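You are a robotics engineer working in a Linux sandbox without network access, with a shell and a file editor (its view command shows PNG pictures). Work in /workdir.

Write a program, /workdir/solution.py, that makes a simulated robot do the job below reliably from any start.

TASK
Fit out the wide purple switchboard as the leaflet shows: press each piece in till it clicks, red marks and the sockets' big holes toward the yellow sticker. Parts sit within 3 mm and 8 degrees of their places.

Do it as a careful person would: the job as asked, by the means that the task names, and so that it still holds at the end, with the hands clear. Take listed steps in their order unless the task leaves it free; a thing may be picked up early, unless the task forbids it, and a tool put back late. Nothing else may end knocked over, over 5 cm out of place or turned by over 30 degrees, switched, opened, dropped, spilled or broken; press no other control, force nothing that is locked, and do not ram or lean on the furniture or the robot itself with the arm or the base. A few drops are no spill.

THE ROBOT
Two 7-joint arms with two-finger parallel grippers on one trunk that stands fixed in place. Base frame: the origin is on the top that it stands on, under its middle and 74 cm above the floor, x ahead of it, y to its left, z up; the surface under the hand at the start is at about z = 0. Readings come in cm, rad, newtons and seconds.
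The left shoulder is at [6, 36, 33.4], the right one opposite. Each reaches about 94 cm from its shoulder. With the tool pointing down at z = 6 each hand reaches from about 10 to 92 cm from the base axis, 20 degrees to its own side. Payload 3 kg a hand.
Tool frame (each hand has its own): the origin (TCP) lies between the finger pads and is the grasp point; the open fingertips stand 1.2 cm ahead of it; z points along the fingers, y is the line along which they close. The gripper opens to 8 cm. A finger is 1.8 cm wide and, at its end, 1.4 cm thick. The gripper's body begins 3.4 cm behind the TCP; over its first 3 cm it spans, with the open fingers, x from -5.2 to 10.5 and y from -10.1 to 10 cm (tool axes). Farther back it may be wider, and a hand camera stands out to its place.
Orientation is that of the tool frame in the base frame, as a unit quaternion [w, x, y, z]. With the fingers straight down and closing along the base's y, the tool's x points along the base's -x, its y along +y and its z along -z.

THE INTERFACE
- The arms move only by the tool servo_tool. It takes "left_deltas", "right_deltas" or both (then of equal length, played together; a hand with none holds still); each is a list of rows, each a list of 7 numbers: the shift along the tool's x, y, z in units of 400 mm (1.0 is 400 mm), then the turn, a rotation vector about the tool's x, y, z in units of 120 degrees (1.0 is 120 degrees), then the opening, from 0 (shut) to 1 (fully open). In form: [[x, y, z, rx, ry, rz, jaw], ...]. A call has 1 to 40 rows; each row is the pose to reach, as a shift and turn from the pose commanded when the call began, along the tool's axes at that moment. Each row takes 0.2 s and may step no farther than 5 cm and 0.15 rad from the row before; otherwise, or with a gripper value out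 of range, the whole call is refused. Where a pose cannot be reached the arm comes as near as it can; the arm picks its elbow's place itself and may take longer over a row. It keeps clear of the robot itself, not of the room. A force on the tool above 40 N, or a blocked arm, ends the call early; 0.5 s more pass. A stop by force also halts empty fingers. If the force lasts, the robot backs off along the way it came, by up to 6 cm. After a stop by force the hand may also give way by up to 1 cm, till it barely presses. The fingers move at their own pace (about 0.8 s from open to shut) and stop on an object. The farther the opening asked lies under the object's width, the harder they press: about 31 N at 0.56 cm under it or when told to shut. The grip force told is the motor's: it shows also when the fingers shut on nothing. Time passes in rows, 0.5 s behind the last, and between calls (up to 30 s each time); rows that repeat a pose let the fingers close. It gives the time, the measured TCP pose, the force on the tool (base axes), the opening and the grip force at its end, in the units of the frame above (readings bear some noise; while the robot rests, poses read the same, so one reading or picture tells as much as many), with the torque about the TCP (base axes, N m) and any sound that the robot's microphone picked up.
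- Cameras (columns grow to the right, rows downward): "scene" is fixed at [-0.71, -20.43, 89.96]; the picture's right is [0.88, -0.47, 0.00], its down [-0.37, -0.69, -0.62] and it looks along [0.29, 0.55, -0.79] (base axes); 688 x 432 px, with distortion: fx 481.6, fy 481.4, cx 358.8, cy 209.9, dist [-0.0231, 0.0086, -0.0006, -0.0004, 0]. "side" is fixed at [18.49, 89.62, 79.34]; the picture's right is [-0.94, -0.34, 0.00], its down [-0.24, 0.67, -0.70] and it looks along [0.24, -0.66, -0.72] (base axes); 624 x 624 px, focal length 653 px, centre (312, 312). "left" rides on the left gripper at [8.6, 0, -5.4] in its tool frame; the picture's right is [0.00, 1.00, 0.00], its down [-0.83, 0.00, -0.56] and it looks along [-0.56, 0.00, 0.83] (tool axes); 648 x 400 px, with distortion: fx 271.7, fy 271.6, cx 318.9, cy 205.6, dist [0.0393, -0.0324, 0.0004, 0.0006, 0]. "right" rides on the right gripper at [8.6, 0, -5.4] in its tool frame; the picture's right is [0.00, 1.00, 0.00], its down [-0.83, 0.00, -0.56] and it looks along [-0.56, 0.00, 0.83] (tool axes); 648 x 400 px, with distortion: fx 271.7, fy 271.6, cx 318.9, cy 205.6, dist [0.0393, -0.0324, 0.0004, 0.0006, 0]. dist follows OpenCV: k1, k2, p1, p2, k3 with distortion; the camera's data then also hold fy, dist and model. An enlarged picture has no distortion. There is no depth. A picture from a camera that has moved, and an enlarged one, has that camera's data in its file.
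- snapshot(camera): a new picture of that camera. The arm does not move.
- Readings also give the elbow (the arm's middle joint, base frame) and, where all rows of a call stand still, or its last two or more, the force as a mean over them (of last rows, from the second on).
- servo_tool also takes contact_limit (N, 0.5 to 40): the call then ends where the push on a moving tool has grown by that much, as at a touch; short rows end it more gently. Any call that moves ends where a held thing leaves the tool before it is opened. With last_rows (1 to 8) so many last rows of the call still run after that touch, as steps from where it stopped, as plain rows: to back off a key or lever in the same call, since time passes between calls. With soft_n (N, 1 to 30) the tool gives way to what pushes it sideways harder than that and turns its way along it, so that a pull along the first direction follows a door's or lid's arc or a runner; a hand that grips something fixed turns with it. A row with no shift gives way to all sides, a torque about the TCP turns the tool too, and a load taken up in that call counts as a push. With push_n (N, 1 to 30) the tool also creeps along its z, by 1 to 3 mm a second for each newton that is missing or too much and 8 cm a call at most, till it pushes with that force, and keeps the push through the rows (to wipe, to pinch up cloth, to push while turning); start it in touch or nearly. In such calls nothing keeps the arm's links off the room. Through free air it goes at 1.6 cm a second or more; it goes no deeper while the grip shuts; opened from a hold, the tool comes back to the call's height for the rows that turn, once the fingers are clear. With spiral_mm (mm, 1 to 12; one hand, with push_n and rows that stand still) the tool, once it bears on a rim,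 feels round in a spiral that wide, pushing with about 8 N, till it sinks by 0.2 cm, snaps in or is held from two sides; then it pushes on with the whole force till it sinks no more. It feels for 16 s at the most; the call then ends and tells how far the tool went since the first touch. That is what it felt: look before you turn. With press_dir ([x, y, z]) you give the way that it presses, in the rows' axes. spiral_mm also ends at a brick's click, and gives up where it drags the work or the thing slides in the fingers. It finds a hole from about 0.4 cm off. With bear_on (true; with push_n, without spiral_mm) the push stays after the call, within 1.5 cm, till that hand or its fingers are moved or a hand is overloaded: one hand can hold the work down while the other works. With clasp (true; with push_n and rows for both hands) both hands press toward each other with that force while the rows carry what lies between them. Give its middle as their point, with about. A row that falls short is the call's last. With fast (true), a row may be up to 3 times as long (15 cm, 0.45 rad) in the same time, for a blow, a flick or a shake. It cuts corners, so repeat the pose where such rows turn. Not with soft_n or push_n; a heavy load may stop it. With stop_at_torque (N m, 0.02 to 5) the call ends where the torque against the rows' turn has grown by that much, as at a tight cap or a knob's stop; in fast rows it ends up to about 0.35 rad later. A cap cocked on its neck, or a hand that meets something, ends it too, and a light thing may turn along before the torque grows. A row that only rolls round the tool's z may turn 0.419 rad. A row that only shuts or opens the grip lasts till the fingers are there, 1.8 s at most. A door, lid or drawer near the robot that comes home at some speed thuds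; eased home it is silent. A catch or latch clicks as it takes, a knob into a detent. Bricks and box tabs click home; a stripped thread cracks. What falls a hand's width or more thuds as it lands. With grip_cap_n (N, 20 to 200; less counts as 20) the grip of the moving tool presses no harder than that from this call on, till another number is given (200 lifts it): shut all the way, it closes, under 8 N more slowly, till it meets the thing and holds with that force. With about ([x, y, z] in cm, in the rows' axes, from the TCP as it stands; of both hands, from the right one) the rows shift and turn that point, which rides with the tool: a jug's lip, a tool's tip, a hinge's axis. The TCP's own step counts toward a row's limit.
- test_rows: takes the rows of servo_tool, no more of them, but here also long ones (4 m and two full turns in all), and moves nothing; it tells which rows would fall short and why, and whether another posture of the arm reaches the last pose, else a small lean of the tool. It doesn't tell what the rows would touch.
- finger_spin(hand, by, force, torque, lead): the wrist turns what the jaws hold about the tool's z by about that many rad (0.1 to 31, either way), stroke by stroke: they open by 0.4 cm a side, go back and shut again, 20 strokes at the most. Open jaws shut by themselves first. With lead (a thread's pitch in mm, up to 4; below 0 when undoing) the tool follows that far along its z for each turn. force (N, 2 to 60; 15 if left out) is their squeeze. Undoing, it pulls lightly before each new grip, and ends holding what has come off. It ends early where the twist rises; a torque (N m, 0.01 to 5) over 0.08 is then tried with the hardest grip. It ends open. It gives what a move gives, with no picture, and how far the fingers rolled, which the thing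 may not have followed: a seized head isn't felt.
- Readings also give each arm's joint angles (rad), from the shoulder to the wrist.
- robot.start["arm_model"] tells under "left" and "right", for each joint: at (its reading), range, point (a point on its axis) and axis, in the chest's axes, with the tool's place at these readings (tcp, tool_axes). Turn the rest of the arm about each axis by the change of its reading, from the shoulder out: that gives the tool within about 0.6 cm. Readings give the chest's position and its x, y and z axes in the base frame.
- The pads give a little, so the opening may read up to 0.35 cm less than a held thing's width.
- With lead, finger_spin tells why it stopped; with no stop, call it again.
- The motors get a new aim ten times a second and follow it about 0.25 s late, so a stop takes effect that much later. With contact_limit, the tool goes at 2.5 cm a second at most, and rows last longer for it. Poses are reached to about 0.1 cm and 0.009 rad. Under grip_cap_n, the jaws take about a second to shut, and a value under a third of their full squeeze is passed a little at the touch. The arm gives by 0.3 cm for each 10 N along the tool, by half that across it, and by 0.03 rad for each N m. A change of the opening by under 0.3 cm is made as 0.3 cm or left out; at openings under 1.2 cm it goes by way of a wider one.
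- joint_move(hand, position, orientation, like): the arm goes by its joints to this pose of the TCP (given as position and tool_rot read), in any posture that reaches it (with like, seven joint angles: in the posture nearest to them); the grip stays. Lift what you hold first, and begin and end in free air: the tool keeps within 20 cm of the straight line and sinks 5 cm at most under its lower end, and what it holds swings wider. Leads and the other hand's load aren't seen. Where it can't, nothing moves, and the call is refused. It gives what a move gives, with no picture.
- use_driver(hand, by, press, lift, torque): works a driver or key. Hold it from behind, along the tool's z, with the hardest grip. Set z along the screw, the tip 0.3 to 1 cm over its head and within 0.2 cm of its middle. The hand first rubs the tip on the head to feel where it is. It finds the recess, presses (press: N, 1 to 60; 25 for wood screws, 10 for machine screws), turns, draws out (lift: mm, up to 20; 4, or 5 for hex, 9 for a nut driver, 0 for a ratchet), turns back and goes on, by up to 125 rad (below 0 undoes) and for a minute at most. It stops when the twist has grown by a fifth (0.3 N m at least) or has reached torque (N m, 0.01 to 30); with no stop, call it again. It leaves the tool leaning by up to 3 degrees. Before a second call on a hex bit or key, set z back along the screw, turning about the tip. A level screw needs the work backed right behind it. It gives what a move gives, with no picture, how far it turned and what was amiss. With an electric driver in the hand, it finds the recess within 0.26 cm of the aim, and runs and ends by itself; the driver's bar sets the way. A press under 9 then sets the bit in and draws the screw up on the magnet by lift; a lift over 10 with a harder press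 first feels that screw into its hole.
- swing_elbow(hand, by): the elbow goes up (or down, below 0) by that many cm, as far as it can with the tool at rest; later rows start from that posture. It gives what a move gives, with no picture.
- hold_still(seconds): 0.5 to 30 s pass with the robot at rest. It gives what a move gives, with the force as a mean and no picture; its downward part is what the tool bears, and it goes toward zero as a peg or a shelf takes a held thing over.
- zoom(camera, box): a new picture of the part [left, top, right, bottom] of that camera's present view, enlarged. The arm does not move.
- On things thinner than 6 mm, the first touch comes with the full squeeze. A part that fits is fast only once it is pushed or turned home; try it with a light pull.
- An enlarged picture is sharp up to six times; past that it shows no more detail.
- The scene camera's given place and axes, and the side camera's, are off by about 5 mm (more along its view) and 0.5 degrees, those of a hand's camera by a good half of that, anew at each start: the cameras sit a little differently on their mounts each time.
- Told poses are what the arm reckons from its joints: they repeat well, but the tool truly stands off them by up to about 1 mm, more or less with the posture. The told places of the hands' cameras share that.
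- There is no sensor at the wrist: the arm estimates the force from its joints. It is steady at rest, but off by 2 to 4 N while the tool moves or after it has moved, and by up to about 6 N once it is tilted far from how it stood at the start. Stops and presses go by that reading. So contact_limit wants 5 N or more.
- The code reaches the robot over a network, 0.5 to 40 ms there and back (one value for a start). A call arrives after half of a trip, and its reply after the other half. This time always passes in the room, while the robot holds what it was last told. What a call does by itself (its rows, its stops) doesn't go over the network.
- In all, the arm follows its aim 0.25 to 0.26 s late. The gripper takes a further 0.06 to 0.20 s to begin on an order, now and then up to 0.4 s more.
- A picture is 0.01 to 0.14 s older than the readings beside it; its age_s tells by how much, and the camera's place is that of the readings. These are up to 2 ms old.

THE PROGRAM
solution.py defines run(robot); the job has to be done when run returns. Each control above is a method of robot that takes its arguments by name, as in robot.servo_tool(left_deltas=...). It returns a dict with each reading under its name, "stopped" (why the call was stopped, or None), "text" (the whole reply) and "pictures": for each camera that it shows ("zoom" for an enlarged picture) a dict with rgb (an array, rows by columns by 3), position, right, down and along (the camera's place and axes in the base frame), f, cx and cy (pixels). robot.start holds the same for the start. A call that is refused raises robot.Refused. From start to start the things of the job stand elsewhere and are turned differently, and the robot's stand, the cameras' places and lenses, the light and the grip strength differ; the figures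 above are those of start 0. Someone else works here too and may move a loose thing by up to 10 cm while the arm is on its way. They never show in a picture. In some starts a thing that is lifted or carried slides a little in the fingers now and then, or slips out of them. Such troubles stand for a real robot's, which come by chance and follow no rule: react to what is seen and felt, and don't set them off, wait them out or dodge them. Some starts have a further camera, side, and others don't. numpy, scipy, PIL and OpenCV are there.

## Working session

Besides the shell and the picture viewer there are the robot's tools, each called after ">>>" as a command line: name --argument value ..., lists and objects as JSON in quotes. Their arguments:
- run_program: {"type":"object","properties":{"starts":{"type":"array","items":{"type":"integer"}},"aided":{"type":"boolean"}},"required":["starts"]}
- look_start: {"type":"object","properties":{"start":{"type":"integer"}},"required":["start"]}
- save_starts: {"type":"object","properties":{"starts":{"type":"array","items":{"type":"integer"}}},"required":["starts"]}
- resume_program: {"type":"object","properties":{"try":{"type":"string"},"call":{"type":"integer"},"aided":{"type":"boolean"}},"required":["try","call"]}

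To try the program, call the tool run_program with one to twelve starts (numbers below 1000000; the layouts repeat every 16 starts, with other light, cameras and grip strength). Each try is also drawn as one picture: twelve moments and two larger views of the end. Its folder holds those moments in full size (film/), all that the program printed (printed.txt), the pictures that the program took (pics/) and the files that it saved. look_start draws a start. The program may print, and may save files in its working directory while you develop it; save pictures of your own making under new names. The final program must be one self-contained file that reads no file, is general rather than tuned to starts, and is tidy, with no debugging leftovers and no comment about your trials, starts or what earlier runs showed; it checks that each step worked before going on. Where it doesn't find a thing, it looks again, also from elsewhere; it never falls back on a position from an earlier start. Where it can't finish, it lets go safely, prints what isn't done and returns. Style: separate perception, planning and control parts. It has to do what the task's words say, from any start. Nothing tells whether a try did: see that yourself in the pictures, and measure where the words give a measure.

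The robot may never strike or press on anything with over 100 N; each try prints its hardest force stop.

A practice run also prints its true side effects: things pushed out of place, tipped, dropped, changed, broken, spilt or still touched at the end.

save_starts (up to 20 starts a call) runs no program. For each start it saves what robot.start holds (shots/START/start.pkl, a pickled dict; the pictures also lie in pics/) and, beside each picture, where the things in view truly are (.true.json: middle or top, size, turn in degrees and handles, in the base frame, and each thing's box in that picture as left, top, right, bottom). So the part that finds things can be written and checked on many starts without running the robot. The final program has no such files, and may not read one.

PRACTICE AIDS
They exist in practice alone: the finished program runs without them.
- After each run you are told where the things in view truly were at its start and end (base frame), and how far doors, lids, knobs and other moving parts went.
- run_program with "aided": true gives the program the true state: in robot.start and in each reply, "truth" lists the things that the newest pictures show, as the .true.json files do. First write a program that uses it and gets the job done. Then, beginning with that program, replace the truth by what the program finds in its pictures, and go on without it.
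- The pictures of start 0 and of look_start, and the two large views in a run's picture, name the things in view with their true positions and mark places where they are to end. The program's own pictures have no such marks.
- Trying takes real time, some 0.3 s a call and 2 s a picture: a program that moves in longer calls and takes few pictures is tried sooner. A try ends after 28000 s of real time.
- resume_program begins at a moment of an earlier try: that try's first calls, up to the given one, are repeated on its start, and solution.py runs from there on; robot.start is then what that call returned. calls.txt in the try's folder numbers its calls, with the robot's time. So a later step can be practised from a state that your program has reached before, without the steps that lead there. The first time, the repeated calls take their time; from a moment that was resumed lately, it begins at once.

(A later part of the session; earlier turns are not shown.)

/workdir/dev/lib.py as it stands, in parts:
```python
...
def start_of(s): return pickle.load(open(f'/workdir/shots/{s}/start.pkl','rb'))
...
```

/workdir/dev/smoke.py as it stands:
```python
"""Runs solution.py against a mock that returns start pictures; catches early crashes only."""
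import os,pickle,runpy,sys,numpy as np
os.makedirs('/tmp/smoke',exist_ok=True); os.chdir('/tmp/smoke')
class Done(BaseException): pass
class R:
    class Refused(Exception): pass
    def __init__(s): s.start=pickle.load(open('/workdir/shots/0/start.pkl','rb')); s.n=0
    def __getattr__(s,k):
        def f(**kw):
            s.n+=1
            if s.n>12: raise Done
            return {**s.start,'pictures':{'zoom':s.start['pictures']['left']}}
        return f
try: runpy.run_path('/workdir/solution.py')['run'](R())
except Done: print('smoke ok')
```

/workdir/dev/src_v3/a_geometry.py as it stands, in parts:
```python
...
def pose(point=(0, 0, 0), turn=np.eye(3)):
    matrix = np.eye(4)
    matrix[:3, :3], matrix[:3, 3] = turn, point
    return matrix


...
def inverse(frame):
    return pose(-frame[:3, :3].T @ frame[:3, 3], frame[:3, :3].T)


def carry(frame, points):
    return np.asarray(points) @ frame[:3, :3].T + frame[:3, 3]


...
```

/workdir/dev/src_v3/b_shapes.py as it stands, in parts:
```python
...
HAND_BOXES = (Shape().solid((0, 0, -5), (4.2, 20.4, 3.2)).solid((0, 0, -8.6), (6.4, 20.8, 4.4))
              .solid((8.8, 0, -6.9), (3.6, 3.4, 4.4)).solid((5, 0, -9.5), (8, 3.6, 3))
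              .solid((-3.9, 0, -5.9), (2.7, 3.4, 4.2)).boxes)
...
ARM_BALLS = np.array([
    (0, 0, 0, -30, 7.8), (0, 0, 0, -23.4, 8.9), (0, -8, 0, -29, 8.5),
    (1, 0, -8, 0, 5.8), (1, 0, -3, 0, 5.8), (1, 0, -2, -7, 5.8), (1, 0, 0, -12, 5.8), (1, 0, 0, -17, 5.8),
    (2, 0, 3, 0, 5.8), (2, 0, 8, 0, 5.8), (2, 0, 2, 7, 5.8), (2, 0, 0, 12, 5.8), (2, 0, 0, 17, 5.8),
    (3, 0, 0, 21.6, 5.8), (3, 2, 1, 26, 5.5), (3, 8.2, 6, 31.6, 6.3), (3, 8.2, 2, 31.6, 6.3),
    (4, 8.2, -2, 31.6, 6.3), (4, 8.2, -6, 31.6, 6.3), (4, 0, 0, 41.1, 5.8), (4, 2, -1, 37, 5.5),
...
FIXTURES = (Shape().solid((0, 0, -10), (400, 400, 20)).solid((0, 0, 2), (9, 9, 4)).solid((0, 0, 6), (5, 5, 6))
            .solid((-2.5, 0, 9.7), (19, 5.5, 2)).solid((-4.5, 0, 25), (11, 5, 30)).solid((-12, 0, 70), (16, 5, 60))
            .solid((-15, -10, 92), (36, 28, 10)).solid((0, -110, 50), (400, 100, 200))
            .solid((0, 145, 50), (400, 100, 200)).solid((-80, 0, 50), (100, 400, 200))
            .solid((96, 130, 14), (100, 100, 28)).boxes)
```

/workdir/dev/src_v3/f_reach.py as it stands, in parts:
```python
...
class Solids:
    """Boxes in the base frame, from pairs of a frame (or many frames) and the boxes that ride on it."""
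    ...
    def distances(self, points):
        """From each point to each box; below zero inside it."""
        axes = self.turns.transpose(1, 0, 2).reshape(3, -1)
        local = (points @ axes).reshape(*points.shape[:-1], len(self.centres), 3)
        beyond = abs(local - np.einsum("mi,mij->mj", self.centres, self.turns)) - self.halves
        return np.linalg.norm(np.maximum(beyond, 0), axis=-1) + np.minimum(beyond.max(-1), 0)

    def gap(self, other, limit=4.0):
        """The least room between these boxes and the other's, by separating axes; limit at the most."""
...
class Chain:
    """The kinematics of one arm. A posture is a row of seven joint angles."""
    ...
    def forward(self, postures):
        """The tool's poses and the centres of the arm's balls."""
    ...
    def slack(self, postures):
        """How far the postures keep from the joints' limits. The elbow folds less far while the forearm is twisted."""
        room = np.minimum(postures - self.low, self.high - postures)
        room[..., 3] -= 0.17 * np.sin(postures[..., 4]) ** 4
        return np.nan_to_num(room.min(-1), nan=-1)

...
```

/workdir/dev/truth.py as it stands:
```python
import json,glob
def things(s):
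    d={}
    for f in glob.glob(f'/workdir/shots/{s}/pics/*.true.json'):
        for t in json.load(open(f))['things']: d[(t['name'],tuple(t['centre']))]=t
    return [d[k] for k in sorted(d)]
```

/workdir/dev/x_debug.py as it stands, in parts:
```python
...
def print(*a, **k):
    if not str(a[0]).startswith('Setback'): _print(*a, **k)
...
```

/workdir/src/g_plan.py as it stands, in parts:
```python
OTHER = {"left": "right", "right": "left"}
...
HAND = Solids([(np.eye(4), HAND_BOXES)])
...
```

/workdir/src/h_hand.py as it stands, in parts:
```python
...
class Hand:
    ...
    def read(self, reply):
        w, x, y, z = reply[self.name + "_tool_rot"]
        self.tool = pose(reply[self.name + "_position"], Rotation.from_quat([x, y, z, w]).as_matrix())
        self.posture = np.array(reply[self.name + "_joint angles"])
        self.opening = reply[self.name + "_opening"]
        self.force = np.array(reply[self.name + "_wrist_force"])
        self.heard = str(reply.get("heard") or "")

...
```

```bash
cd /workdir/dev; export OMP_NUM_THREADS=1; cat > hold1.py <<'E'
from lib import *
import re
def rows(run):
    q={}
    for line in open(f'/workdir/runs/{run}/debug.txt'):
        m=re.match(r'\[ *(\d+) t.*?(servo|joint) ([lr]) .* q \[(.*)\]',line)
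        if m:
            n={'l':'left','r':'right'}[m[3]]; q[n]=np.array(m[4].split(),float)
            if len(q)==2: yield int(m[1]),n,dict(q),m[2]
blocked={'042_start77':(291,322,352,313,343,373),'045_start68':(271,302,331,361,184,208),'045_start69':(41,),'045_start75':(34,)}
def show(run,c,n,q,ch):
    tool,(b,)=ch[n].forward(q[n]); tool=tool[0]; _,(ob,)=ch[OTHER[n]].forward(q[OTHER[n]]); R=ARM_BALLS[:,4]; L=ch[n].link
    D=cdist(b,ob)-R[:,None]-R; D[L<3]=99; i,j=np.unravel_index(D.argmin(),D.shape)
    loc=carry(inverse(tool),ob); H=HAND.distances(loc)-R[:,None]; k,h=np.unravel_index(H.argmin(),H.shape)
    Fx=Solids([(np.eye(4),FIXTURES[1:7])]).distances(b)-R[:,None]; Fx[L<3]=99; a,f=np.unravel_index(Fx.argmin(),Fx.shape)
    hf=Solids([(tool,HAND_BOXES)]).gap(Solids([(np.eye(4),FIXTURES[1:7])]),20)
    print(run,c,n,tool[:3,3].round(1),'balls %.1f (%d L%d,%d)'%(D.min(),i,L[i],j),'hand %.1f (ball %d box %d at %s)'%(H.min(),k,h,loc[k].round(1)),'mast %.1f (%d L%d, %d)'%(Fx.min(),a,L[a],f),'handmast %.1f'%hf,'slack %.2f'%ch[n].slack(q[n]))
if __name__=='__main__':
  for run,cs in blocked.items():
    st=start_of(int(run.split('start')[1])%16); ch={n:Chain(st,n) for n in OTHER}
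    for c,n,q,_ in rows(run):
        if c in cs: show(run,c,n,q,ch)
E
python3 hold1.py; grep -l "does not reach\|fell short" ../runs/*/debug.txt | tr '\n' ' '
```

```text
042_start77 291 right [11.4 22.3  3. ] balls 5.3 (30 L7,1) hand 1.6 (ball 1 box 4 at [-14.5   6.6  -3.4]) mast 3.9 (26 L5, 3) handmast 6.9 slack 0.56
042_start77 313 right [16.4 24.8 14.5] balls 7.3 (26 L5,8) hand 4.7 (ball 1 box 0 at [ 6.2 11.2  9.5]) mast 10.2 (15 L3, 4) handmast 11.9 slack 0.94
042_start77 322 right [11.7 22.6  3. ] balls 5.4 (30 L7,1) hand 1.5 (ball 1 box 4 at [-15.5   3.3  -3.1]) mast 3.2 (26 L5, 3) handmast 7.2 slack 0.72
042_start77 343 right [16.  25.3 14.9] balls 7.0 (26 L5,8) hand 4.1 (ball 5 box 2 at [16.2  9.7 -2.9]) mast 10.1 (15 L3, 4) handmast 12.4 slack 0.94
042_start77 352 right [11.4 22.4  3.1] balls 5.3 (30 L7,1) hand 1.5 (ball 1 box 4 at [-14.4   6.6  -3.2]) mast 4.0 (26 L5, 3) handmast 7.0 slack 0.55
042_start77 373 right [16.  25.3 14.9] balls 6.9 (26 L5,8) hand 4.2 (ball 5 box 2 at [16.1  9.9 -2.9]) mast 10.1 (15 L3, 4) handmast 12.5 slack 0.94
045_start68 184 right [ 5.1 22.2  9.9] balls 6.3 (30 L7,6) hand 1.4 (ball 1 box 4 at [-12.9  -4.    2.7]) mast 2.2 (26 L5, 3) handmast 8.1 slack 0.45
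045_start68 208 right [14.2 23.5 16.2] balls 6.2 (30 L7,9) hand 2.3 (ball 9 box 1 at [  9.8  13.7 -14.1]) mast 10.7 (15 L3, 4) handmast 11.9 slack 0.93
045_start68 271 right [19.9 34.8  4.6] balls 7.0 (26 L5,5) hand 1.7 (ball 1 box 0 at [-11.9   9.    0.7]) mast 16.9 (15 L3, 3) handmast 20.0 slack 0.67
045_start68 302 right [20.3 34.8  4.7] balls 7.6 (26 L5,5) hand 2.7 (ball 1 box 2 at [11.5 -9.4  4. ]) mast 16.9 (15 L3, 3) handmast 20.0 slack 0.68
045_start68 331 right [21.  33.7  4.1] balls 7.2 (26 L5,5) hand 1.9 (ball 1 box 0 at [ 11.  -11.8   2.6]) mast 12.9 (27 L6, 2) handmast 17.3 slack 0.48
045_start68 361 right [17.2 26.6  4.3] balls 7.4 (26 L5,3) hand 2.2 (ball 1 box 0 at [-12.5  -9.4   0.5]) mast 18.1 (23 L5, 3) handmast 12.6 slack 0.75
045_start69 41 right [16.7 26.   5.2] balls 9.6 (30 L7,1) hand 2.9 (ball 1 box 0 at [11.1  9.9  4.3]) mast 15.8 (15 L3, 3) handmast 12.9 slack 0.81
045_start75 34 right [11.8 21.5 16. ] balls 6.6 (30 L7,9) hand 1.6 (ball 6 box 0 at [ 7.8 14.5 -1.3]) mast 9.7 (15 L3, 4) handmast 10.6 slack 0.85
../runs/016_start0/debug.txt ../runs/016_start2/debug.txt ../runs/016_start3/debug.txt ../runs/016_start4/debug.txt ../runs/016_start5/debug.txt ../runs/016_start6/debug.txt ../runs/021_start5/debug.txt ../runs/022_start5/debug.txt ../runs/023_start5/debug.txt ../runs/023_start9/debug.txt ../runs/029_start13/debug.txt ../runs/031_start43/debug.txt ../runs/031_start45/debug.txt ../runs/035_start8/debug.txt ../runs/042_start77/debug.txt ../runs/045_start68/debug.txt ../runs/045_start75/debug.txt 
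```

```bash
cd /workdir/dev; export OMP_NUM_THREADS=1; cat > hold2.py <<'E'
from hold1 import *
S=[]
for f in sorted(glob.glob('/workdir/runs/0[2-4]*/debug.txt')):
    run=f.split('/')[-2]; s=int(run.split('start')[1])
    txt=open(f).read()
    bad={int(m[1]) for m in re.finditer(r'\[ *(\d+) t[^\n]*SETBACK[^\n]*(does not reach|fell short|did not meet)',txt)}
    st=start_of(s%16); ch={n:Chain(st,n) for n in OTHER}; q={}; 
    for line in txt.split('\n'):
        m=re.match(r'\[ *(\d+) t.*?(servo|joint) ([lr]) \d+ +(?:\{.*?\})? *\[(.*?)\] F .* o ([\d.]+) .* q \[(.*)\]',line)
        if not m: continue
        n={'l':'left','r':'right'}[m[3]]; q[n]=np.array(m[6].split(),float); p=np.array(m[4].split(),float)
        for foot in OTHER:
            if np.linalg.norm((p-ch[foot].shoulder)[:2])<24 and p[2]<16:
                tool=ch[n].forward(q[n])[0][0]; tool[:3,3]=p; sh=ch[foot].shoulder
                g=(HAND.distances(carry(inverse(tool),sh+ARM_BALLS[:3,1:4])).min(1)-ARM_BALLS[:3,4]).min()
                S.append(dict(run=run,c=int(m[1]),own=foot==n,tool=pose(-sh*(1,1,0))@tool,g=g,bad=int(m[1]) in bad,o=float(m[5]),kind=m[2],q=dict(q),n=n,foot=foot))
pickle.dump(S,open('hold2.pkl','wb'))
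for own in (False,True):
    print('own',own); last=None
    for d in sorted([d for d in S if d['own']==own and (d['g']<3.6 or d['bad'])],key=lambda d:d['g']):
        k=(d['run'],tuple(d['tool'][:3,3].round(0)))
        if k!=last: print(d['run'],d['c'],'%.1f'%d['g'],'BAD' if d['bad'] else '',d['tool'][:3,3].round(1),carry(inverse(d['tool']),(0,0,10)).round(1),d['o'])
        last=k
E
python3 hold2.py | head -120
```

```text
own False
035_start8 466 1.3  [13.1 -8.5  3. ] [16.2  4.4  3.4] 7.04
035_start8 298 1.3  [13.5 -4.9  2.4] [15.7  1.3  4.2] 4.79
035_start8 272 1.3 BAD [13.5 -5.1  4.2] [-15.4  -0.7  -2.4] 4.79
029_start13 347 1.3  [  6.7 -20.1   2. ] [ -6.6 -20.1  -8.2] 5.69
035_start13 450 1.3  [  6.7 -20.    2. ] [ -6.4 -20.1  -8.1] 5.69
045_start68 184 1.4 BAD [ -0.8 -13.6  10. ] [-12.8  -4.    2.8] 3.89
029_start13 346 1.4  [  6.7 -20.1   2. ] [ -6.6 -20.1  -8.2] 6.99
029_start13 591 1.4 BAD [  5.4 -13.5   3.2] [-14.3   6.6  -3.2] 4.49
035_start13 449 1.4  [  6.7 -20.1   2. ] [ -6.5 -20.2  -7.9] 6.99
045_start75 49 1.5  [ -1.5 -13.4   2.9] [-13.3  -7.4  -0.6] 5.4
035_start8 408 1.5  [12.8 -8.7  5.4] [-14.7  -5.9  -3.2] 7.0
045_start75 50 1.5  [ -1.5 -13.4   2.8] [-13.3  -7.4  -0.7] 3.53
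031_start45 247 1.5  [  6.7 -20.2   2. ] [ -6.6 -20.2  -8.2] 7.0
031_start45 246 1.5  [  6.7 -20.2   5. ] [ -6.7 -20.1  -5.3] 7.0
031_start45 307 1.5 BAD [  5.3 -13.6   3.2] [-14.4   6.5  -3.2] 4.48
042_start77 352 1.5 BAD [  5.4 -13.6   3. ] [-14.4   6.6  -3.3] 4.51
031_start45 334 1.5 BAD [  5.4 -13.5   2.8] [-15.6   3.   -3.5] 5.36
035_start13 448 1.5  [  6.7 -20.1   5. ] [ -6.7 -20.1  -5.1] 6.99
045_start75 48 1.5  [ -1.5 -13.3   5.7] [-11.8  -7.4   1.9] 5.4
023_start5 445 1.5  [ 9.7 -9.   2.9] [-14.8  -2.3   0.3] 3.52
035_start8 409 1.5 BAD [12.9 -8.5  3.7] [-14.7  -6.   -4.9] 7.0
023_start5 444 1.5  [ 9.7 -9.   2.9] [-14.8  -2.3   0.3] 4.81
039_start61 218 1.5  [  6.8 -20.2   2. ] [ -6.7 -20.2  -7.9] 6.98
042_start77 230 1.5  [  6.7 -20.2   5. ] [ -6.7 -20.2  -5.2] 7.0
039_start61 219 1.5  [  6.8 -20.1   2. ] [ -6.7 -20.2  -7.9] 5.69
029_start13 345 1.5  [  6.7 -20.1   5.1] [ -6.6 -20.2  -5. ] 6.99
042_start77 322 1.5 BAD [  5.5 -13.4   2.8] [-15.6   3.1  -3.3] 5.4
031_start45 248 1.5  [  6.7 -20.2   2. ] [ -6.7 -20.2  -7.9] 5.68
039_start61 217 1.5  [  6.8 -20.1   5. ] [ -6.7 -20.1  -5. ] 6.98
039_start68 166 1.5  [18.5 -1.6  2.1] [13.3 12.9 -8. ] 5.71
042_start77 231 1.5  [  6.7 -20.2   2. ] [ -6.8 -20.2  -7.9] 7.0
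042_start77 291 1.5 BAD [  5.4 -13.6   2.9] [-14.5   6.6  -3.5] 4.51
029_start13 619 1.6 BAD [  5.6 -13.4   3. ] [-15.6   3.1  -3. ] 5.38
042_start77 232 1.6  [  6.7 -20.2   2. ] [ -6.6 -20.3  -7.8] 5.71
027_start5 316 1.6  [ 9.7 -9.   2.7] [-14.9  -2.1   0.2] 3.52
026_start5 467 1.6  [ 9.7 -8.9  2.8] [-15.   -1.6   0.1] 3.52
039_start64 194 1.6  [15.8  3.2  2.3] [ 14.2 -10.8  -0.9] 2.62
039_start68 165 1.6  [18.5 -1.6  2.1] [13.4 12.8 -8. ] 7.0
023_start4 357 1.6  [ -2.7 -13.2   2.1] [-14.5  -5.5  -0.7] 2.64
036_start23 478 1.6  [  2.2 -21.3   1.8] [ 8.7 19.4 -8.5] 5.74
023_start0 251 1.7  [15.7  3.3  2.2] [ 14. -11.  -1.] 3.92
042_start80 259 1.7  [15.9  3.   2.2] [ 14.3 -10.8  -0.8] 2.62
023_start4 356 1.7  [ -2.7 -13.2   2.1] [-14.6  -5.4  -0.6] 3.92
028_start0 196 1.7  [15.8  3.2  2.3] [ 14.1 -10.9  -0.8] 3.89
042_start77 351 1.7  [  5.3 -14.    5.2] [-14.2   6.7  -1.3] 4.51
035_start8 381 1.7  [  9.7 -16.8   3.1] [-0.1 20.6 -1.3] 0.0
035_start8 271 1.7  [13.9 -5.2  6. ] [-15.3  -0.8  -0.6] 4.79
029_start13 590 1.7  [  5.4 -14.    5.1] [-14.2   6.8  -1.3] 4.49
035_start8 380 1.7  [  9.7 -16.9   3.2] [ 0.1 20.6 -1.4] 7.0
036_start1 499 1.7  [ 10.4 -12.1   1.8] [-15.8  -1.4  -8.4] 3.8
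023_start8 159 1.7  [  7.2 -20.2   2.2] [ -4.5 -20.9  -7.9] 7.0
036_start1 500 1.7  [ 10.4 -12.1   1.7] [-15.8  -1.4  -8.4] 2.52
026_start5 466 1.7  [ 9.8 -9.   2.7] [-15.   -1.8   0.3] 4.81
023_start8 160 1.7  [  7.1 -20.2   2.2] [ -4.5 -20.9  -7.9] 5.71
042_start80 258 1.7  [15.9  3.   2.2] [ 14.3 -10.8  -0.7] 3.9
028_start0 197 1.7  [15.8  3.2  2.3] [ 14.2 -10.8  -0.7] 2.62
029_start1 509 1.7  [ 10.7 -12.    1.8] [-15.9   1.9  -8.4] 3.77
031_start45 306 1.7  [  5.3 -14.1   5.1] [-14.3   6.6  -1.2] 4.48
039_start65 312 1.7  [ 10.7 -11.9   1.6] [-15.9  -1.9  -8.4] 3.86
036_start23 476 1.7  [  2.1 -21.3   4.8] [ 8.8 19.4 -5.4] 6.99
039_start65 313 1.7  [ 10.7 -11.9   1.6] [-15.9  -2.   -8.4] 0.0
036_start20 182 1.7  [18.6 -1.8  2. ] [13.5 12.8 -8.1] 5.67
027_start4 170 1.7  [18.6 -1.8  2. ] [13.5 13.2 -7.8] 5.68
036_start8 456 1.8  [  7.1 -20.3   2. ] [ -4.5 -21.   -8.1] 7.0
029_start8 526 1.8  [  7.1 -20.2   2. ] [ -4.5 -21.   -7.8] 6.97
039_start64 193 1.8  [15.8  3.2  2.3] [ 14.1 -10.9  -0.6] 3.89
036_start1 498 1.8  [ 10.4 -12.1   4.8] [-15.9  -1.4  -5.2] 3.8
045_start72 138 1.8  [14.1  2.1  2.3] [-15.9  -1.   -3.1] 6.97
023_start6 210 1.8  [  4.5 -13.8   2.1] [-15.9  -2.4  -3.9] 2.63
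029_start13 618 1.8  [  5.7 -13.9   5.1] [-15.4   3.2  -1. ] 5.38
023_start6 209 1.8  [  4.5 -13.8   2.1] [-15.9  -2.4  -3.9] 3.92
042_start81 363 1.8  [ 10.7 -11.9   1.8] [-15.9  -2.1  -8.3] 2.51
035_start1 1174 1.8  [ 10.8 -12.    1.7] [-15.9   2.1  -8.4] 2.49
028_start6 176 1.8  [  4.6 -13.9   2.3] [-15.9  -2.4  -3.8] 2.63
045_start72 139 1.8  [14.1  2.1  2.3] [-15.9  -1.1  -3.1] 5.7
036_start8 265 1.8  [21.5 -5.5  5.2] [  8.2 -19.8  -7.5] 3.37
035_start1 1173 1.8  [ 10.8 -12.    1.7] [-15.9   2.1  -8.4] 3.77
039_start69 324 1.8  [ 9.9 -9.   2.8] [-15.1  -2.2   0.4] 4.8
028_start6 350 1.8  [14.9 -5.6  5. ] [-15.9   0.5  -5. ] 3.89
039_start61 277 1.8  [  5.7 -13.3   2.3] [-14.3   7.3  -3.1] 4.49
036_start20 180 1.8  [18.5 -1.8  5. ] [13.5 12.8 -4.9] 6.96
023_start6 374 1.8  [15.  -5.6  2.2] [-15.9   0.6  -7.9] 3.89
039_start61 278 1.8  [  5.6 -13.3   2.3] [-14.3   7.3  -3.1] 2.61
039_start66 50 1.8  [16.1 -0.5  4.8] [-15.9  -2.   -5.2] 6.57
027_start4 169 1.8  [18.6 -1.8  2. ] [13.6 13.  -7.8] 6.96
041_start82 53 1.8  [16.1 -0.7  1.8] [-15.9  -2.2  -8.2] 6.56
042_start81 361 1.8  [ 10.7 -12.    4.7] [-16.   -2.1  -5.2] 3.8
042_start81 362 1.8  [ 10.7 -11.9   1.7] [-15.9  -2.2  -8.2] 3.8
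036_start8 455 1.8  [  7.1 -20.3   5. ] [ -4.2 -21.   -5.3] 7.0
039_start65 311 1.8  [ 10.7 -12.    4.7] [-16.   -2.   -5.3] 3.86
036_start20 181 1.8  [18.6 -1.8  2. ] [13.7 12.7 -8.1] 6.96
029_start8 525 1.8  [  7.1 -20.3   5. ] [ -4.5 -21.   -5.3] 6.97
023_start2 52 1.8  [16.1 -0.5  2.1] [-16.   -2.2  -7.8] 6.61
041_start82 54 1.8  [16.1 -0.7  1.9] [-16.   -2.2  -8.2] 5.29
042_start77 290 1.8  [  5.4 -14.2   5.2] [-14.4   6.5  -1.1] 4.51
035_start1 1172 1.8  [ 10.8 -12.    4.7] [-16.    2.2  -5.4] 3.77
023_start6 375 1.8  [15.  -5.6  2.2] [-16.    0.6  -7.8] 2.63
039_start68 164 1.8  [18.5 -1.7  4.9] [13.6 12.7 -5. ] 7.0
026_start2 72 1.8  [16.2 -0.5  1.9] [-15.   -6.2  -8.1] 7.31
041_start68 197 1.8  [18.5 -1.6  5. ] [13.6 12.7 -4.9] 7.0
036_start8 457 1.8  [  7.1 -20.3   2. ] [ -4.6 -21.1  -7.9] 5.68
038_start52 186 1.8  [18.6 -1.8  5. ] [13.5 13.  -5. ] 6.98
026_start2 71 1.8  [16.3 -0.5  4.8] [-15.   -6.1  -5.4] 7.31
039_start66 52 1.8  [16.2 -0.5  1.8] [-16.   -2.1  -8.2] 5.29
028_start6 351 1.8  [15.  -5.6  2. ] [-16.    0.5  -8. ] 3.89
039_start66 51 1.8  [16.2 -0.5  1.8] [-16.   -2.1  -8.3] 6.57
029_start1 508 1.8  [ 10.8 -12.    4.7] [-16.    2.   -5.3] 3.77
045_start68 52 1.8  [14.9 -2.3  3.6] [ 11.2 -11.8   2.1] 7.99
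026_start2 73 1.9  [16.2 -0.5  1.9] [-15.   -6.3  -8.1] 5.53
041_start68 199 1.9  [18.7 -1.7  2. ] [13.7 12.8 -8. ] 5.68
038_start52 187 1.9  [18.7 -1.7  2. ] [13.7 12.9 -8. ] 6.98
031_start45 333 1.9  [  5.6 -14.1   5. ] [-15.6   3.1  -1.3] 5.36
042_start72 177 1.9  [  7.2 -20.4   2.1] [ -4.5 -21.1  -8.1] 6.97
039_start69 325 1.9  [10.  -9.   2.8] [-15.1  -2.    0.5] 3.51
039_start64 158 1.9  [17.5 -3.8  2. ] [-13.9 -11.2  -8. ] 2.6
023_start0 179 1.9  [  9.2 -11.7   2.2] [-15.2   5.7  -4.1] 6.4
039_start64 157 1.9  [17.5 -3.8  2. ] [-13.9 -11.2  -8. ] 3.89
023_start4 266 1.9  [18.7 -1.7  2.2] [13.7 12.8 -7.9] 7.0
045_start72 86 1.9  [  7.2 -20.3   4.9] [ -4.5 -21.   -5.1] 7.01Traceback (most recent call last):
  File "/workdir/dev/hold2.py", line 22, in <module>
    if k!=last: print(d['run'],d['c'],'%.1f'%d['g'],'BAD' if d['bad'] else '',d['tool'][:3,3].round(1),carry(inverse(d['tool']),(0,0,10)).round(1),d['o'])
                ~~~~~^^^^^^^^^^^^^^^^^^^^^^^^^^^^^^^^^^^^^^^^^^^^^^^^^^^^^^^^^^^^^^^^^^^^^^^^^^^^^^^^^^^^^^^^^^^^^^^^^^^^^^^^^^^^^^^^^^^^^^^^^^^^^^^^^^^^^
BrokenPipeError: [Errno 32] Broken pipe
```

```bash
cd /workdir; ls; wc -l src/*.py; cat dev/mk.sh
```

```text
__pycache__
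dev
pics
runs
shots
show.py
solution.py
src
start0
   117 src/a_geometry.py
   328 src/b_shapes.py
    59 src/c_world.py
   190 src/d_edges.py
   475 src/e_find.py
    99 src/f_reach.py
   568 src/g_plan.py
   153 src/h_hand.py
   468 src/i_job.py
  2457 total
cd /workdir; if [ "$1" = final ]; then cat src/*.py > solution.py; else cat src/*.py dev/x_debug.py $* > solution.py; fi; python3 -m py_compile solution.py; wc -l solution.py
python3 -m pyflakes solution.py 2>/dev/null | head -5; python3 dev/smoke.py | cut -c1-100
```

```bash
cd /workdir; cat src/i_job.py
```

```text
# ======================================================================================================
# Control: the job
# ======================================================================================================

VIEWPOINTS = np.array([(32, -6, 52), (32, 42, 52), (43, 18, 50), (43, 54, 50), (43, -18, 50), (22, 14, 50),
                       (22, 58, 52), (22, -16, 52)], float)
CLEARANCE = 0.5       # between a part and the rim while it is lined up
PROBES = ((0, 0), (0, 0), (0.13, 0), (-0.13, 0), (0, 0.13), (0, -0.13), (0.26, 0), (-0.26, 0))
PRESSES = (28, 33, 37)
ATTEMPTS = 10         # setbacks in a row after which the job is given up


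class Job:
    def __init__(self, robot):
        self.robot = robot
        self.hands = {name: Hand(robot, name) for name in OTHER}
        self.world = World()
        self.planner = Planner(robot.start, self.world)
        self.working = "right"
        self.surveys = 0

    def postures(self):
        return {name: hand.posture for name, hand in self.hands.items()}

    # ---- Getting about

    def travel(self, hand, goal, transfer=None):
        """Brings the arm to the posture; transfer is that of the part it holds."""
        held = (transfer.part.kind, transfer.grasp.held) if transfer else ()
        room = self.planner.room(hand.name, self.hands[OTHER[hand.name]].posture, [transfer.part] if transfer else ())
        for refusals in range(5):
            if abs(hand.posture - goal).max() < 0.12:
                return
            paths = room.paths(hand.posture, goal, bulk_of(hand.opening, *held))
            path = next(itertools.islice(paths, refusals, None), None)
            if path is None:
                break
            with contextlib.suppress(self.robot.Refused):
                for posture in path:
                    self.swing(hand, posture, room.chain.forward(posture)[0][0])
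                return
        raise Setback(f"the {hand.name} arm finds no free way")

    def swing(self, hand, posture, tool):
        """One move by the joints. If something stops it, the arm goes back and shuns that spot from then on."""
        came_from = hand.posture, hand.tool
        if not hand.jump(posture, tool):
            if apart(hand.tool, came_from[1])[0] > 20:
                self.world.bumps.append(hand.tool)
            with contextlib.suppress(self.robot.Refused):
                hand.jump(*came_from)
            raise Lost(f"something stopped the {hand.name} arm")

    def take_up_position(self, name, posture, idle):
        self.travel(self.hands[OTHER[name]], idle)
        self.travel(self.hands[name], posture)
        self.working = name
        return self.hands[name]

    def rise(self):
        """Lifts both hands from where they start to above everything on the top."""
        for hand in self.hands.values():
            lifted = raised(hand.tool, 3)
            hand.jaw = FULL_OPENING
            x, y, z = lifted[:3, 3]
            hand.move(lifted, pose((min(x, 48), y, max(z, 42)), lifted[:3, :3]))
            hand.calibrate()

    # ---- Looking

    def look_down_from(self, point):
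        """Views of the top and the fingers in them, or None if no hand gets there."""
        viewpoint = self.planner.viewpoint(point, self.postures())
        if viewpoint is None:
            return None
        hand = self.take_up_position(*viewpoint)
        if hand.jaw < FULL_OPENING:
            hand.set_opening(FULL_OPENING)
        if not hand.calibrated:
            hand.calibrate()
        return hand.look_all_over(), hand.fingers()

    def in_sight(self, point, eye):
        return not any(hidden(point[None], eye, leaflet, LEAFLET.boxes, 0).any() for leaflet in self.world.leaflets)

    def look_round(self, point):
        """Close views of the point from above and from three sides."""
        inward = unit((WORK_MIDDLE - point) * (1, 1, 0))
        eyes = [point + back * way + up * Z
                for way in (inward, -X) for back, up in ((0, 23), (6, 24), (0, 32), (12, 27), (12, 38))]
        viewpoint = first(self.planner.viewpoint(eye, self.postures()) for eye in eyes if self.in_sight(point, eye))
        if viewpoint is None:
            return []
        hand, views = self.take_up_position(*viewpoint), []
        room, middle = self.planner.room(hand.name, viewpoint[2]), hand.tool
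        hand.jaw = FULL_OPENING
        for shift in np.array([(0, 0, 0), (-4, 8, 0), (-4, -8, 0), (8, 0, 0)]):
            tool = pose(middle[:3, :3] @ CAMERA[:3, :3] @ rot(2, -np.pi / 2) @ shift) @ middle
            if (room.hand_gap([between(middle, tool, 0.5), tool], bulk_of(FULL_OPENING)) > 1.5
                    and self.in_sight(point, carry(tool, CAMERA[:3, 3]))
                    and room.best_posture([middle, tool], hand.posture)[1] < np.inf):
                with contextlib.suppress(Setback):
                    hand.play(hand.way(middle, tool) + [tool])
                views.append(hand.look(point + grid((-5.5, 5.5), (-5.5, 5.5), [0])))
        return views

    def overviews(self):
        """Looks down from one point after another. Once the board and the leaflets are found, it yields
        each time the new views with the things that hide some of them, and all that it has seen."""
        sights, from_afar, told = [], [], 0
        self.surveys += 1
        for point in VIEWPOINTS + 2 * (self.surveys > 1) * rot(2, 2.4 * self.surveys)[:, 0]:
            with contextlib.suppress(Setback):
                sights += filter(None, [self.look_down_from(point)])
                from_afar += [] if told else [self.hands[OTHER[self.working]].look_ahead()]
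            if len(sights) > max(told, 1) and (told or self.find_large_things(sights, from_afar)):
                things = self.planner.fixed_things() + self.world.large_things()
                yield [(views, [fingers] + things) for views, fingers in sights[told:]], sights
                told = len(sights)
        if not told:
            raise Lost("the switchboard and its leaflet are not to be seen")

    def survey(self):
        """Finds the board, the leaflets and the loose parts, from as many points as that takes."""
        world, parts = self.world, []
        for new, sights in self.overviews():
            parts += [part for views, screens in new for part in find_parts(views, screens)]
            world.loose = likeliest(parts, [place.kind for place in world.open_places()])
            world.clutter = find_clutter(sights, self.planner.fixed_things(), world)
            if not world.missing_kinds() and all(part.score > SURE for part in world.loose):
                return

    def search(self):
        """Checks that the things are where they were, and looks for the parts that are not."""
        world, leads, examined = self.world, [], []
        for new, sights in self.overviews():
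            if len(new) == len(sights):
                for part in list(world.loose):
                    if part.stray or has_gone(part, new):
                        world.lose(part, part.middle)
                leads = [Part(BLANK, pose(point), 0.45) for point in world.last_seen]
            for views, screens in new if world.missing_kinds() else ():
                leads += find_leads(views, screens + world.small_things(), world)
            for lead in sorted(leads, key=lambda lead: -lead.score):
                fresh = all(np.linalg.norm((lead.middle - point)[:2]) > 2 for point in examined)
                if world.missing_kinds() and fresh and len(examined) < 2 * len(sights) and lead.score > 0.15:
                    examined.append(lead.middle)
                    self.examine(lead.middle)
            if not world.missing_kinds():
                world.last_seen = []
                return

    def examine(self, point):
        """Looks closely for a missing part near the point, whichever way it lies, and notes it."""
        world, views = self.world, []
        with contextlib.suppress(Setback):
            views = self.look_round(point)
        if len(views) > 1:
            parts = [part_astray(kind, point, views, world) for kind in world.missing_kinds()]
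            parts = [part for part in parts if part.score > 0.55 and not is_known(part, world)]
            world.loose += sorted(parts, key=lambda part: part.score)[-1:]

    def find_large_things(self, sights, from_afar):
        fits = [find_board(views, self.world.fitted, [fingers]) for views, fingers in sights]
        board = max(filter(None, fits), key=lambda fit: fit.seen, default=None)
        leaflets = board and find_leaflets(sights + from_afar, board.frame)
        if leaflets:
            self.world.board, self.world.leaflets = on_the_top(board.frame), leaflets
        return bool(leaflets)

    def review(self, hand, part):
        """Looks closely at the part and what lies round it, and notes where they are."""
        world = self.world
        views = [hand.look(part.kind.bounds(part.frame, 5))]
        screens = [hand.fingers(), *world.large_things()]
        if part.stray:
            seen = stray_again(part, views, screens)
        else:
            seen = part_near(part.kind, part.frame, views, 2, 20 * DEG, screens)
        if seen.kind is not part.kind or seen.score < 0.4 and (part.stray or seen.outline < 0.6):
            world.lose(part, part.middle)
            raise Lost(f"the {part.kind.name} is not where it was")
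        part.frame = seen.frame
        for other in world.loose:
            if other is not part and not other.stray and views[0].shows(other.frame[:3, 3]):
                seen = part_near(other.kind, other.frame, views, 1, 0, screens)
                if seen.kind is other.kind and seen.score > LIKELY:
                    other.frame = seen.frame

    def sight_board(self, view, screens):
        """Finds the board in a view of most of it."""
        for reach, swing in ((1.5, 2 * DEG), (11, 20 * DEG)):
            fit = board_near(on_the_top(self.world.board), self.world.fitted, [view], reach, swing, screens)
            if fit.support > 0.65 and fit.seen > 60:
                self.world.board = fit.frame
                return
        raise Lost("the switchboard is not where it was")

    def track_board(self, view, screens):
        fit = board_tracked(self.world.board, self.world.fitted, view, screens)
        if fit.support < 0.5 or fit.seen < 20:
            raise Lost("the switchboard is not where it was")
        self.world.board = fit.frame

    def sight_held(self, hand, kind, hold, around):
        """How the part sits in the fingers, from a picture that also takes in these points, with that picture."""
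        view = hand.look(np.r_[kind.bounds(hand.tool @ hold, 1), around])
        fit = part_in_hand(kind, hold, view, hand.opening)
        if fit.support < 0.45:
            raise Setback(f"the {kind.name} does not sit in the fingers as it should")
        return inverse(hand.tool) @ fit.frame, view, [hand.fingers(), (fit.frame, kind.shape.boxes)]

    # ---- Moving a part

    def come_in(self, hand, stop, end, limit=GENTLE):
        """Goes from above the stop to the pose end. Tells whether the hand met something."""
        hand.way_out = [stop.hover, stop.above]
        if hand.feel_toward(stop.above, stop.hover, limit=GENTLE, step=0.5):
            raise Lost(f"something is in the way of the {hand.name} hand")
        return hand.feel_toward(end, limit=limit, step=0.3)

    def approach(self, transfer):
        """Goes to above the part. Gives the transfer as it stands after a close look."""
        hand, part = self.take_up_position(transfer.name, transfer.pick.posture, transfer.idle), transfer.part
        self.review(hand, part)
        transfer = self.planner.renewed(transfer, hand.posture)
        if transfer is None:
            raise Setback(f"the {part.kind.name} has to be taken in another way")
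        if abs(hand.posture - transfer.pick.posture).max() > 0.6:
            self.travel(hand, transfer.pick.posture)
        return transfer

    def take(self, hand, transfer):
        pick, grasp, part = transfer.pick, transfer.grasp, transfer.part
        hand.set_opening(pick.opening)
        if self.come_in(hand, pick, pick.tool):
            raise Lost(f"the fingers met something beside the {part.kind.name}")
        if not hand.is_at(pick.tool):
            raise Setback(f"the {hand.name} hand does not reach the {part.kind.name}")
        hand.set_opening(0)
        if not grasp.width - 0.45 < hand.opening < grasp.span + 0.25:
            hand.set_opening(pick.opening)
            raise Lost(f"the fingers did not close on the {part.kind.name}")
        hand.withdraw()

    def slide(self, hand, transfer):
        """Draws the part along the top under one fingertip. A look tells where it has got to."""
        pick, drop, part = transfer.pick, transfer.drop, transfer.part
        hand.set_opening(pick.opening)
        if self.come_in(hand, pick, raised(pick.tool, 0.4)):
            raise Lost(f"the fingers met something beside the {part.kind.name}")
        if not hand.feel_toward(raised(pick.tool, -0.8), limit=6, step=0.1):
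            raise Lost(f"the fingertip did not meet the {part.kind.name}")
        hand.way_out = [drop.hover, drop.above]
        hand.stroke(drop.tool @ inverse(pick.tool) @ hand.tool)
        hand.withdraw()
        part.frame = transfer.target
        self.world.lose(part, part.middle)
        self.examine(part.middle)

    def set_down(self, hand, transfer):
        """Puts the held part on the top. If it lay astray, a look tells how it has come to rest."""
        drop, part = transfer.drop, transfer.part
        self.travel(hand, drop.posture, transfer)
        self.come_in(hand, drop, raised(drop.tool, -0.1), limit=7)
        if hand.tool[2, 3] > drop.tool[2, 3] + 1:
            self.world.clutter = np.vstack([self.world.clutter, transfer.target[:3, 3]])
            raise Lost("the spot for the part is not bare")
        hand.set_opening(drop.opening)
        hand.withdraw()
        stray, part.frame = part.stray, transfer.target
        if stray:
            self.world.lose(part, part.middle)
            self.examine(part.middle)

    def bring_to_board(self, hand, transfer):
        """Carries the part to above its place. Gives the transfer for the board as found, and the hold."""
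        kind, hold = transfer.part.kind, transfer.grasp.held
        for _ in range(3):
            self.travel(hand, transfer.drop.posture, transfer)
            planned = self.world.board
            hold, view, screens = self.sight_held(hand, kind, hold, carry(planned, grid((-14, 14), (-8, 8), [0])))
            self.sight_board(view, screens)
            if alike(planned, self.world.board, 1.5, 4 * DEG):
                return transfer, hold
            transfer = self.planner.onward(transfer)
            if transfer is None:
                break
        raise Lost("the switchboard has moved")

    def set_in(self, hand, transfer, hold):
        """Lines the part up with its place and lowers it into it."""
        kind = transfer.part.kind

        def tool_for(height, offset=(0, 0)):
            tool = self.world.board @ raised(transfer.target, height) @ inverse(hold)
            return tool @ pose((*offset, 0))

        stop = replace(transfer.drop, hover=tool_for(kind.sink + HOVER))
        if self.come_in(hand, stop, tool_for(kind.sink + CLEARANCE + 0.2)):
            raise Lost(f"the {kind.name} met something above its place")
        offsets = list(PROBES)
        for _ in range(2 * len(PROBES)):
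            hold, view, screens = self.sight_held(hand, kind, hold, self.round_about(transfer.place))
            self.track_board(view, screens)
            lined_up = tool_for(kind.sink + CLEARANCE, offsets[0])
            if not hand.is_at(lined_up, 0.45, 2.5 * DEG):
                hand.feel_toward(lined_up, limit=GENTLE, step=0.3)
                continue
            entry = self.planner.entry_depth(transfer, hold)
            entered = tool_for(kind.sink - entry, offsets.pop(0))
            met = hand.feel_toward(lined_up, lined_up, entered, limit=7, step=0.12)
            if met and hand.tool[2, 3] < tool_for(kind.sink - 0.2)[2, 3]:
                met = hand.feel_toward(entered, limit=14, step=0.08)
            if not met or hand.tool[2, 3] < tool_for(kind.sink - min(entry - 0.1, 0.6))[2, 3]:
                return
            if not offsets:
                break
            hand.move(raised(hand.tool, lined_up[2, 3] - hand.tool[2, 3]))
        raise Setback(f"the {kind.name} does not go into its place")

    def round_about(self, place):
        return carry(self.world.board, grid((-6, 6), (-6, 6), [0]) + (*place.point[:2], 0))

    def height_in_place(self, hand, transfer):
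        """How far above its seat the part stands in its place."""
        kind, seat = transfer.part.kind, self.world.board @ transfer.target
        view = hand.look(self.round_about(transfer.place))
        self.track_board(view, [hand.fingers(), (raised(seat, 0.3), kind.shape.boxes)])
        seat = self.world.board @ transfer.target
        fit = part_in_place(kind, seat, view, [hand.fingers(), *self.world.large_things()])
        if fit.support < 0.45 or not stands_in(kind, seat, fit.frame):
            raise Lost(f"the {kind.name} does not stand in its place")
        error = inverse(seat) @ fit.frame
        return error[2, 3] + max(tilt_of(error) - 3 * DEG, 0) * max(kind.size) / 2

    def press_home(self, hand, transfer):
        """Presses on the part in its place with the fingertips till it clicks. A hand that has brought it at a slant
        tries only once, as it may jam the part, and leaves it to an upright one."""
        kind, turn = transfer.part.kind, inverse(transfer.grasp.held)[:3, :3]
        fingertip = pose((-0.8 * np.sign(transfer.grasp.pitch), 0, TIP))

        def tool_for(height):
            return self.world.board @ transfer.target @ pose(Z * (kind.crown + height), turn) @ inverse(fingertip)

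        height = self.height_in_place(hand, transfer)
        for force in PRESSES:
            hand.set_opening(kind.straddle)
            hand.feel_toward(tool_for(height + 1), tool_for(height + 0.25), limit=GENTLE, step=0.4)
            hand.feel_toward(tool_for(-1.2 - force / 30), limit=force, step=0.08)
            clicked = "snap" in hand.heard or "click" in hand.heard
            hand.jaw = transfer.drop.opening
            hand.move(tool_for(2.3))
            before, height = height, self.height_in_place(hand, transfer)
            if height < 0.06 or clicked and height < min(0.2, before):
                self.world.loose.remove(transfer.part)
                self.world.fitted.append(transfer.place)
                return
            if transfer.pick and transfer.grasp.pitch:
                transfer.part.frame = self.world.board @ raised(transfer.target, height)
                return
        raise Setback(f"the {kind.name} does not click home")

    def fit(self, hand, transfer):
        """Brings the held part to its place, lets it go there and presses it home."""
        transfer, hold = self.bring_to_board(hand, transfer)
        self.set_in(hand, transfer, hold)
        hand.set_opening(transfer.drop.opening)
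        hand.move(raised(hand.tool, 1.8))
        self.press_home(hand, transfer)

    def fit_as_it_stands(self, hand, transfer):
        self.planner.pressed.append(transfer.place)
        self.take_up_position(transfer.name, transfer.drop.posture, transfer.idle)
        hand.set_opening(transfer.drop.opening)
        view = hand.look(carry(self.world.board, grid((-14, 14), (-8, 8), [0])))
        self.sight_board(view, [hand.fingers(), *self.world.small_things()])
        self.come_in(hand, transfer.drop, raised(transfer.drop.tool, 1.5))
        self.press_home(hand, transfer)

    def carry_out(self, transfer):
        hand, stop, touched = self.hands[transfer.name], transfer.pick or transfer.drop, not transfer.pick
        try:
            if transfer.pick:
                transfer, touched = self.approach(transfer), True
                if isinstance(transfer.grasp, Touch):
                    return self.slide(hand, transfer)
                self.take(hand, transfer)
                stop = transfer.drop
                (self.fit if transfer.place else self.set_down)(hand, transfer)
            else:
                self.fit_as_it_stands(hand, transfer)
            hand.withdraw()
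        except Setback as setback:
            if not isinstance(setback, Slipped):
                self.planner.failures.append((transfer.name, stop.tool))
            if touched:
                self.free_hand(hand, transfer)
            raise

    def free_hand(self, hand, transfer):
        """Backs out of whatever the hand was doing and puts down what it holds."""
        for _ in range(3):
            if not hand.holds():
                break
            with contextlib.suppress(Setback):
                hand.withdraw()
                way = self.planner.aside(transfer)
                if way:
                    return self.set_down(hand, way)
        if hand.holds():
            with contextlib.suppress(Setback):
                hand.lower_and_let_go()
        self.world.lose(transfer.part, self.resting_point(hand.tool[:3, 3]))
        with contextlib.suppress(Setback):
            hand.withdraw()

    def resting_point(self, point):
        """Where a part that is let go at the point comes down."""
        aboard = (abs(carry(inverse(self.world.board), point)[:2]) < np.divide(BOARD_SIZE[:2], 2)).all()
        return np.r_[point[:2], 1 + BOARD_SIZE[2] * aboard]

    # ---- The whole

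    def do_step(self, step):
        """Fills the places of one step of the leaflet."""
        setbacks, moves, unsure = 0, 0, False
        while places := [place for place in step if place not in self.world.fitted]:
            fitted = len(self.world.fitted)
            try:
                if unsure or self.world.missing_kinds() and self.world.last_seen:
                    self.search()
                transfer = self.planner.next_transfer(places, self.postures(), self.working)
                if transfer is None:
                    raise Lost(f"no {places[0].kind.name} is to be seen where it can be taken")
                self.carry_out(transfer)
                unsure = False
            except Setback as setback:
                print(f"Setback: {setback}.")
                setbacks, unsure = setbacks + 1, isinstance(setback, Lost)
            setbacks, moves = (0, 0) if len(self.world.fitted) > fitted else (setbacks, moves + 1)
            if setbacks == ATTEMPTS or moves == 3 * ATTEMPTS:
                raise Setback(f"the {places[0].kind.name} cannot be brought to its place")

    def do(self):
        self.rise()
        self.survey()
        for step in LEAFLET_STEPS:
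            self.do_step(step)

    def clear_hands(self):
        for name, hand in self.hands.items():
            with contextlib.suppress(Setback):
                hand.withdraw()
                self.travel(hand, self.planner.idle_posture(name))


def run(robot):
    job = Job(robot)
    try:
        job.do()
    except (Setback, robot.Refused) as trouble:
        print(f"Stopping: {trouble}.")
    job.clear_hands()
    missing = [place.kind.name for place in job.world.open_places()]
    print("Not fitted: " + ", ".join(missing) + "." if missing else "All parts are fitted.")
```

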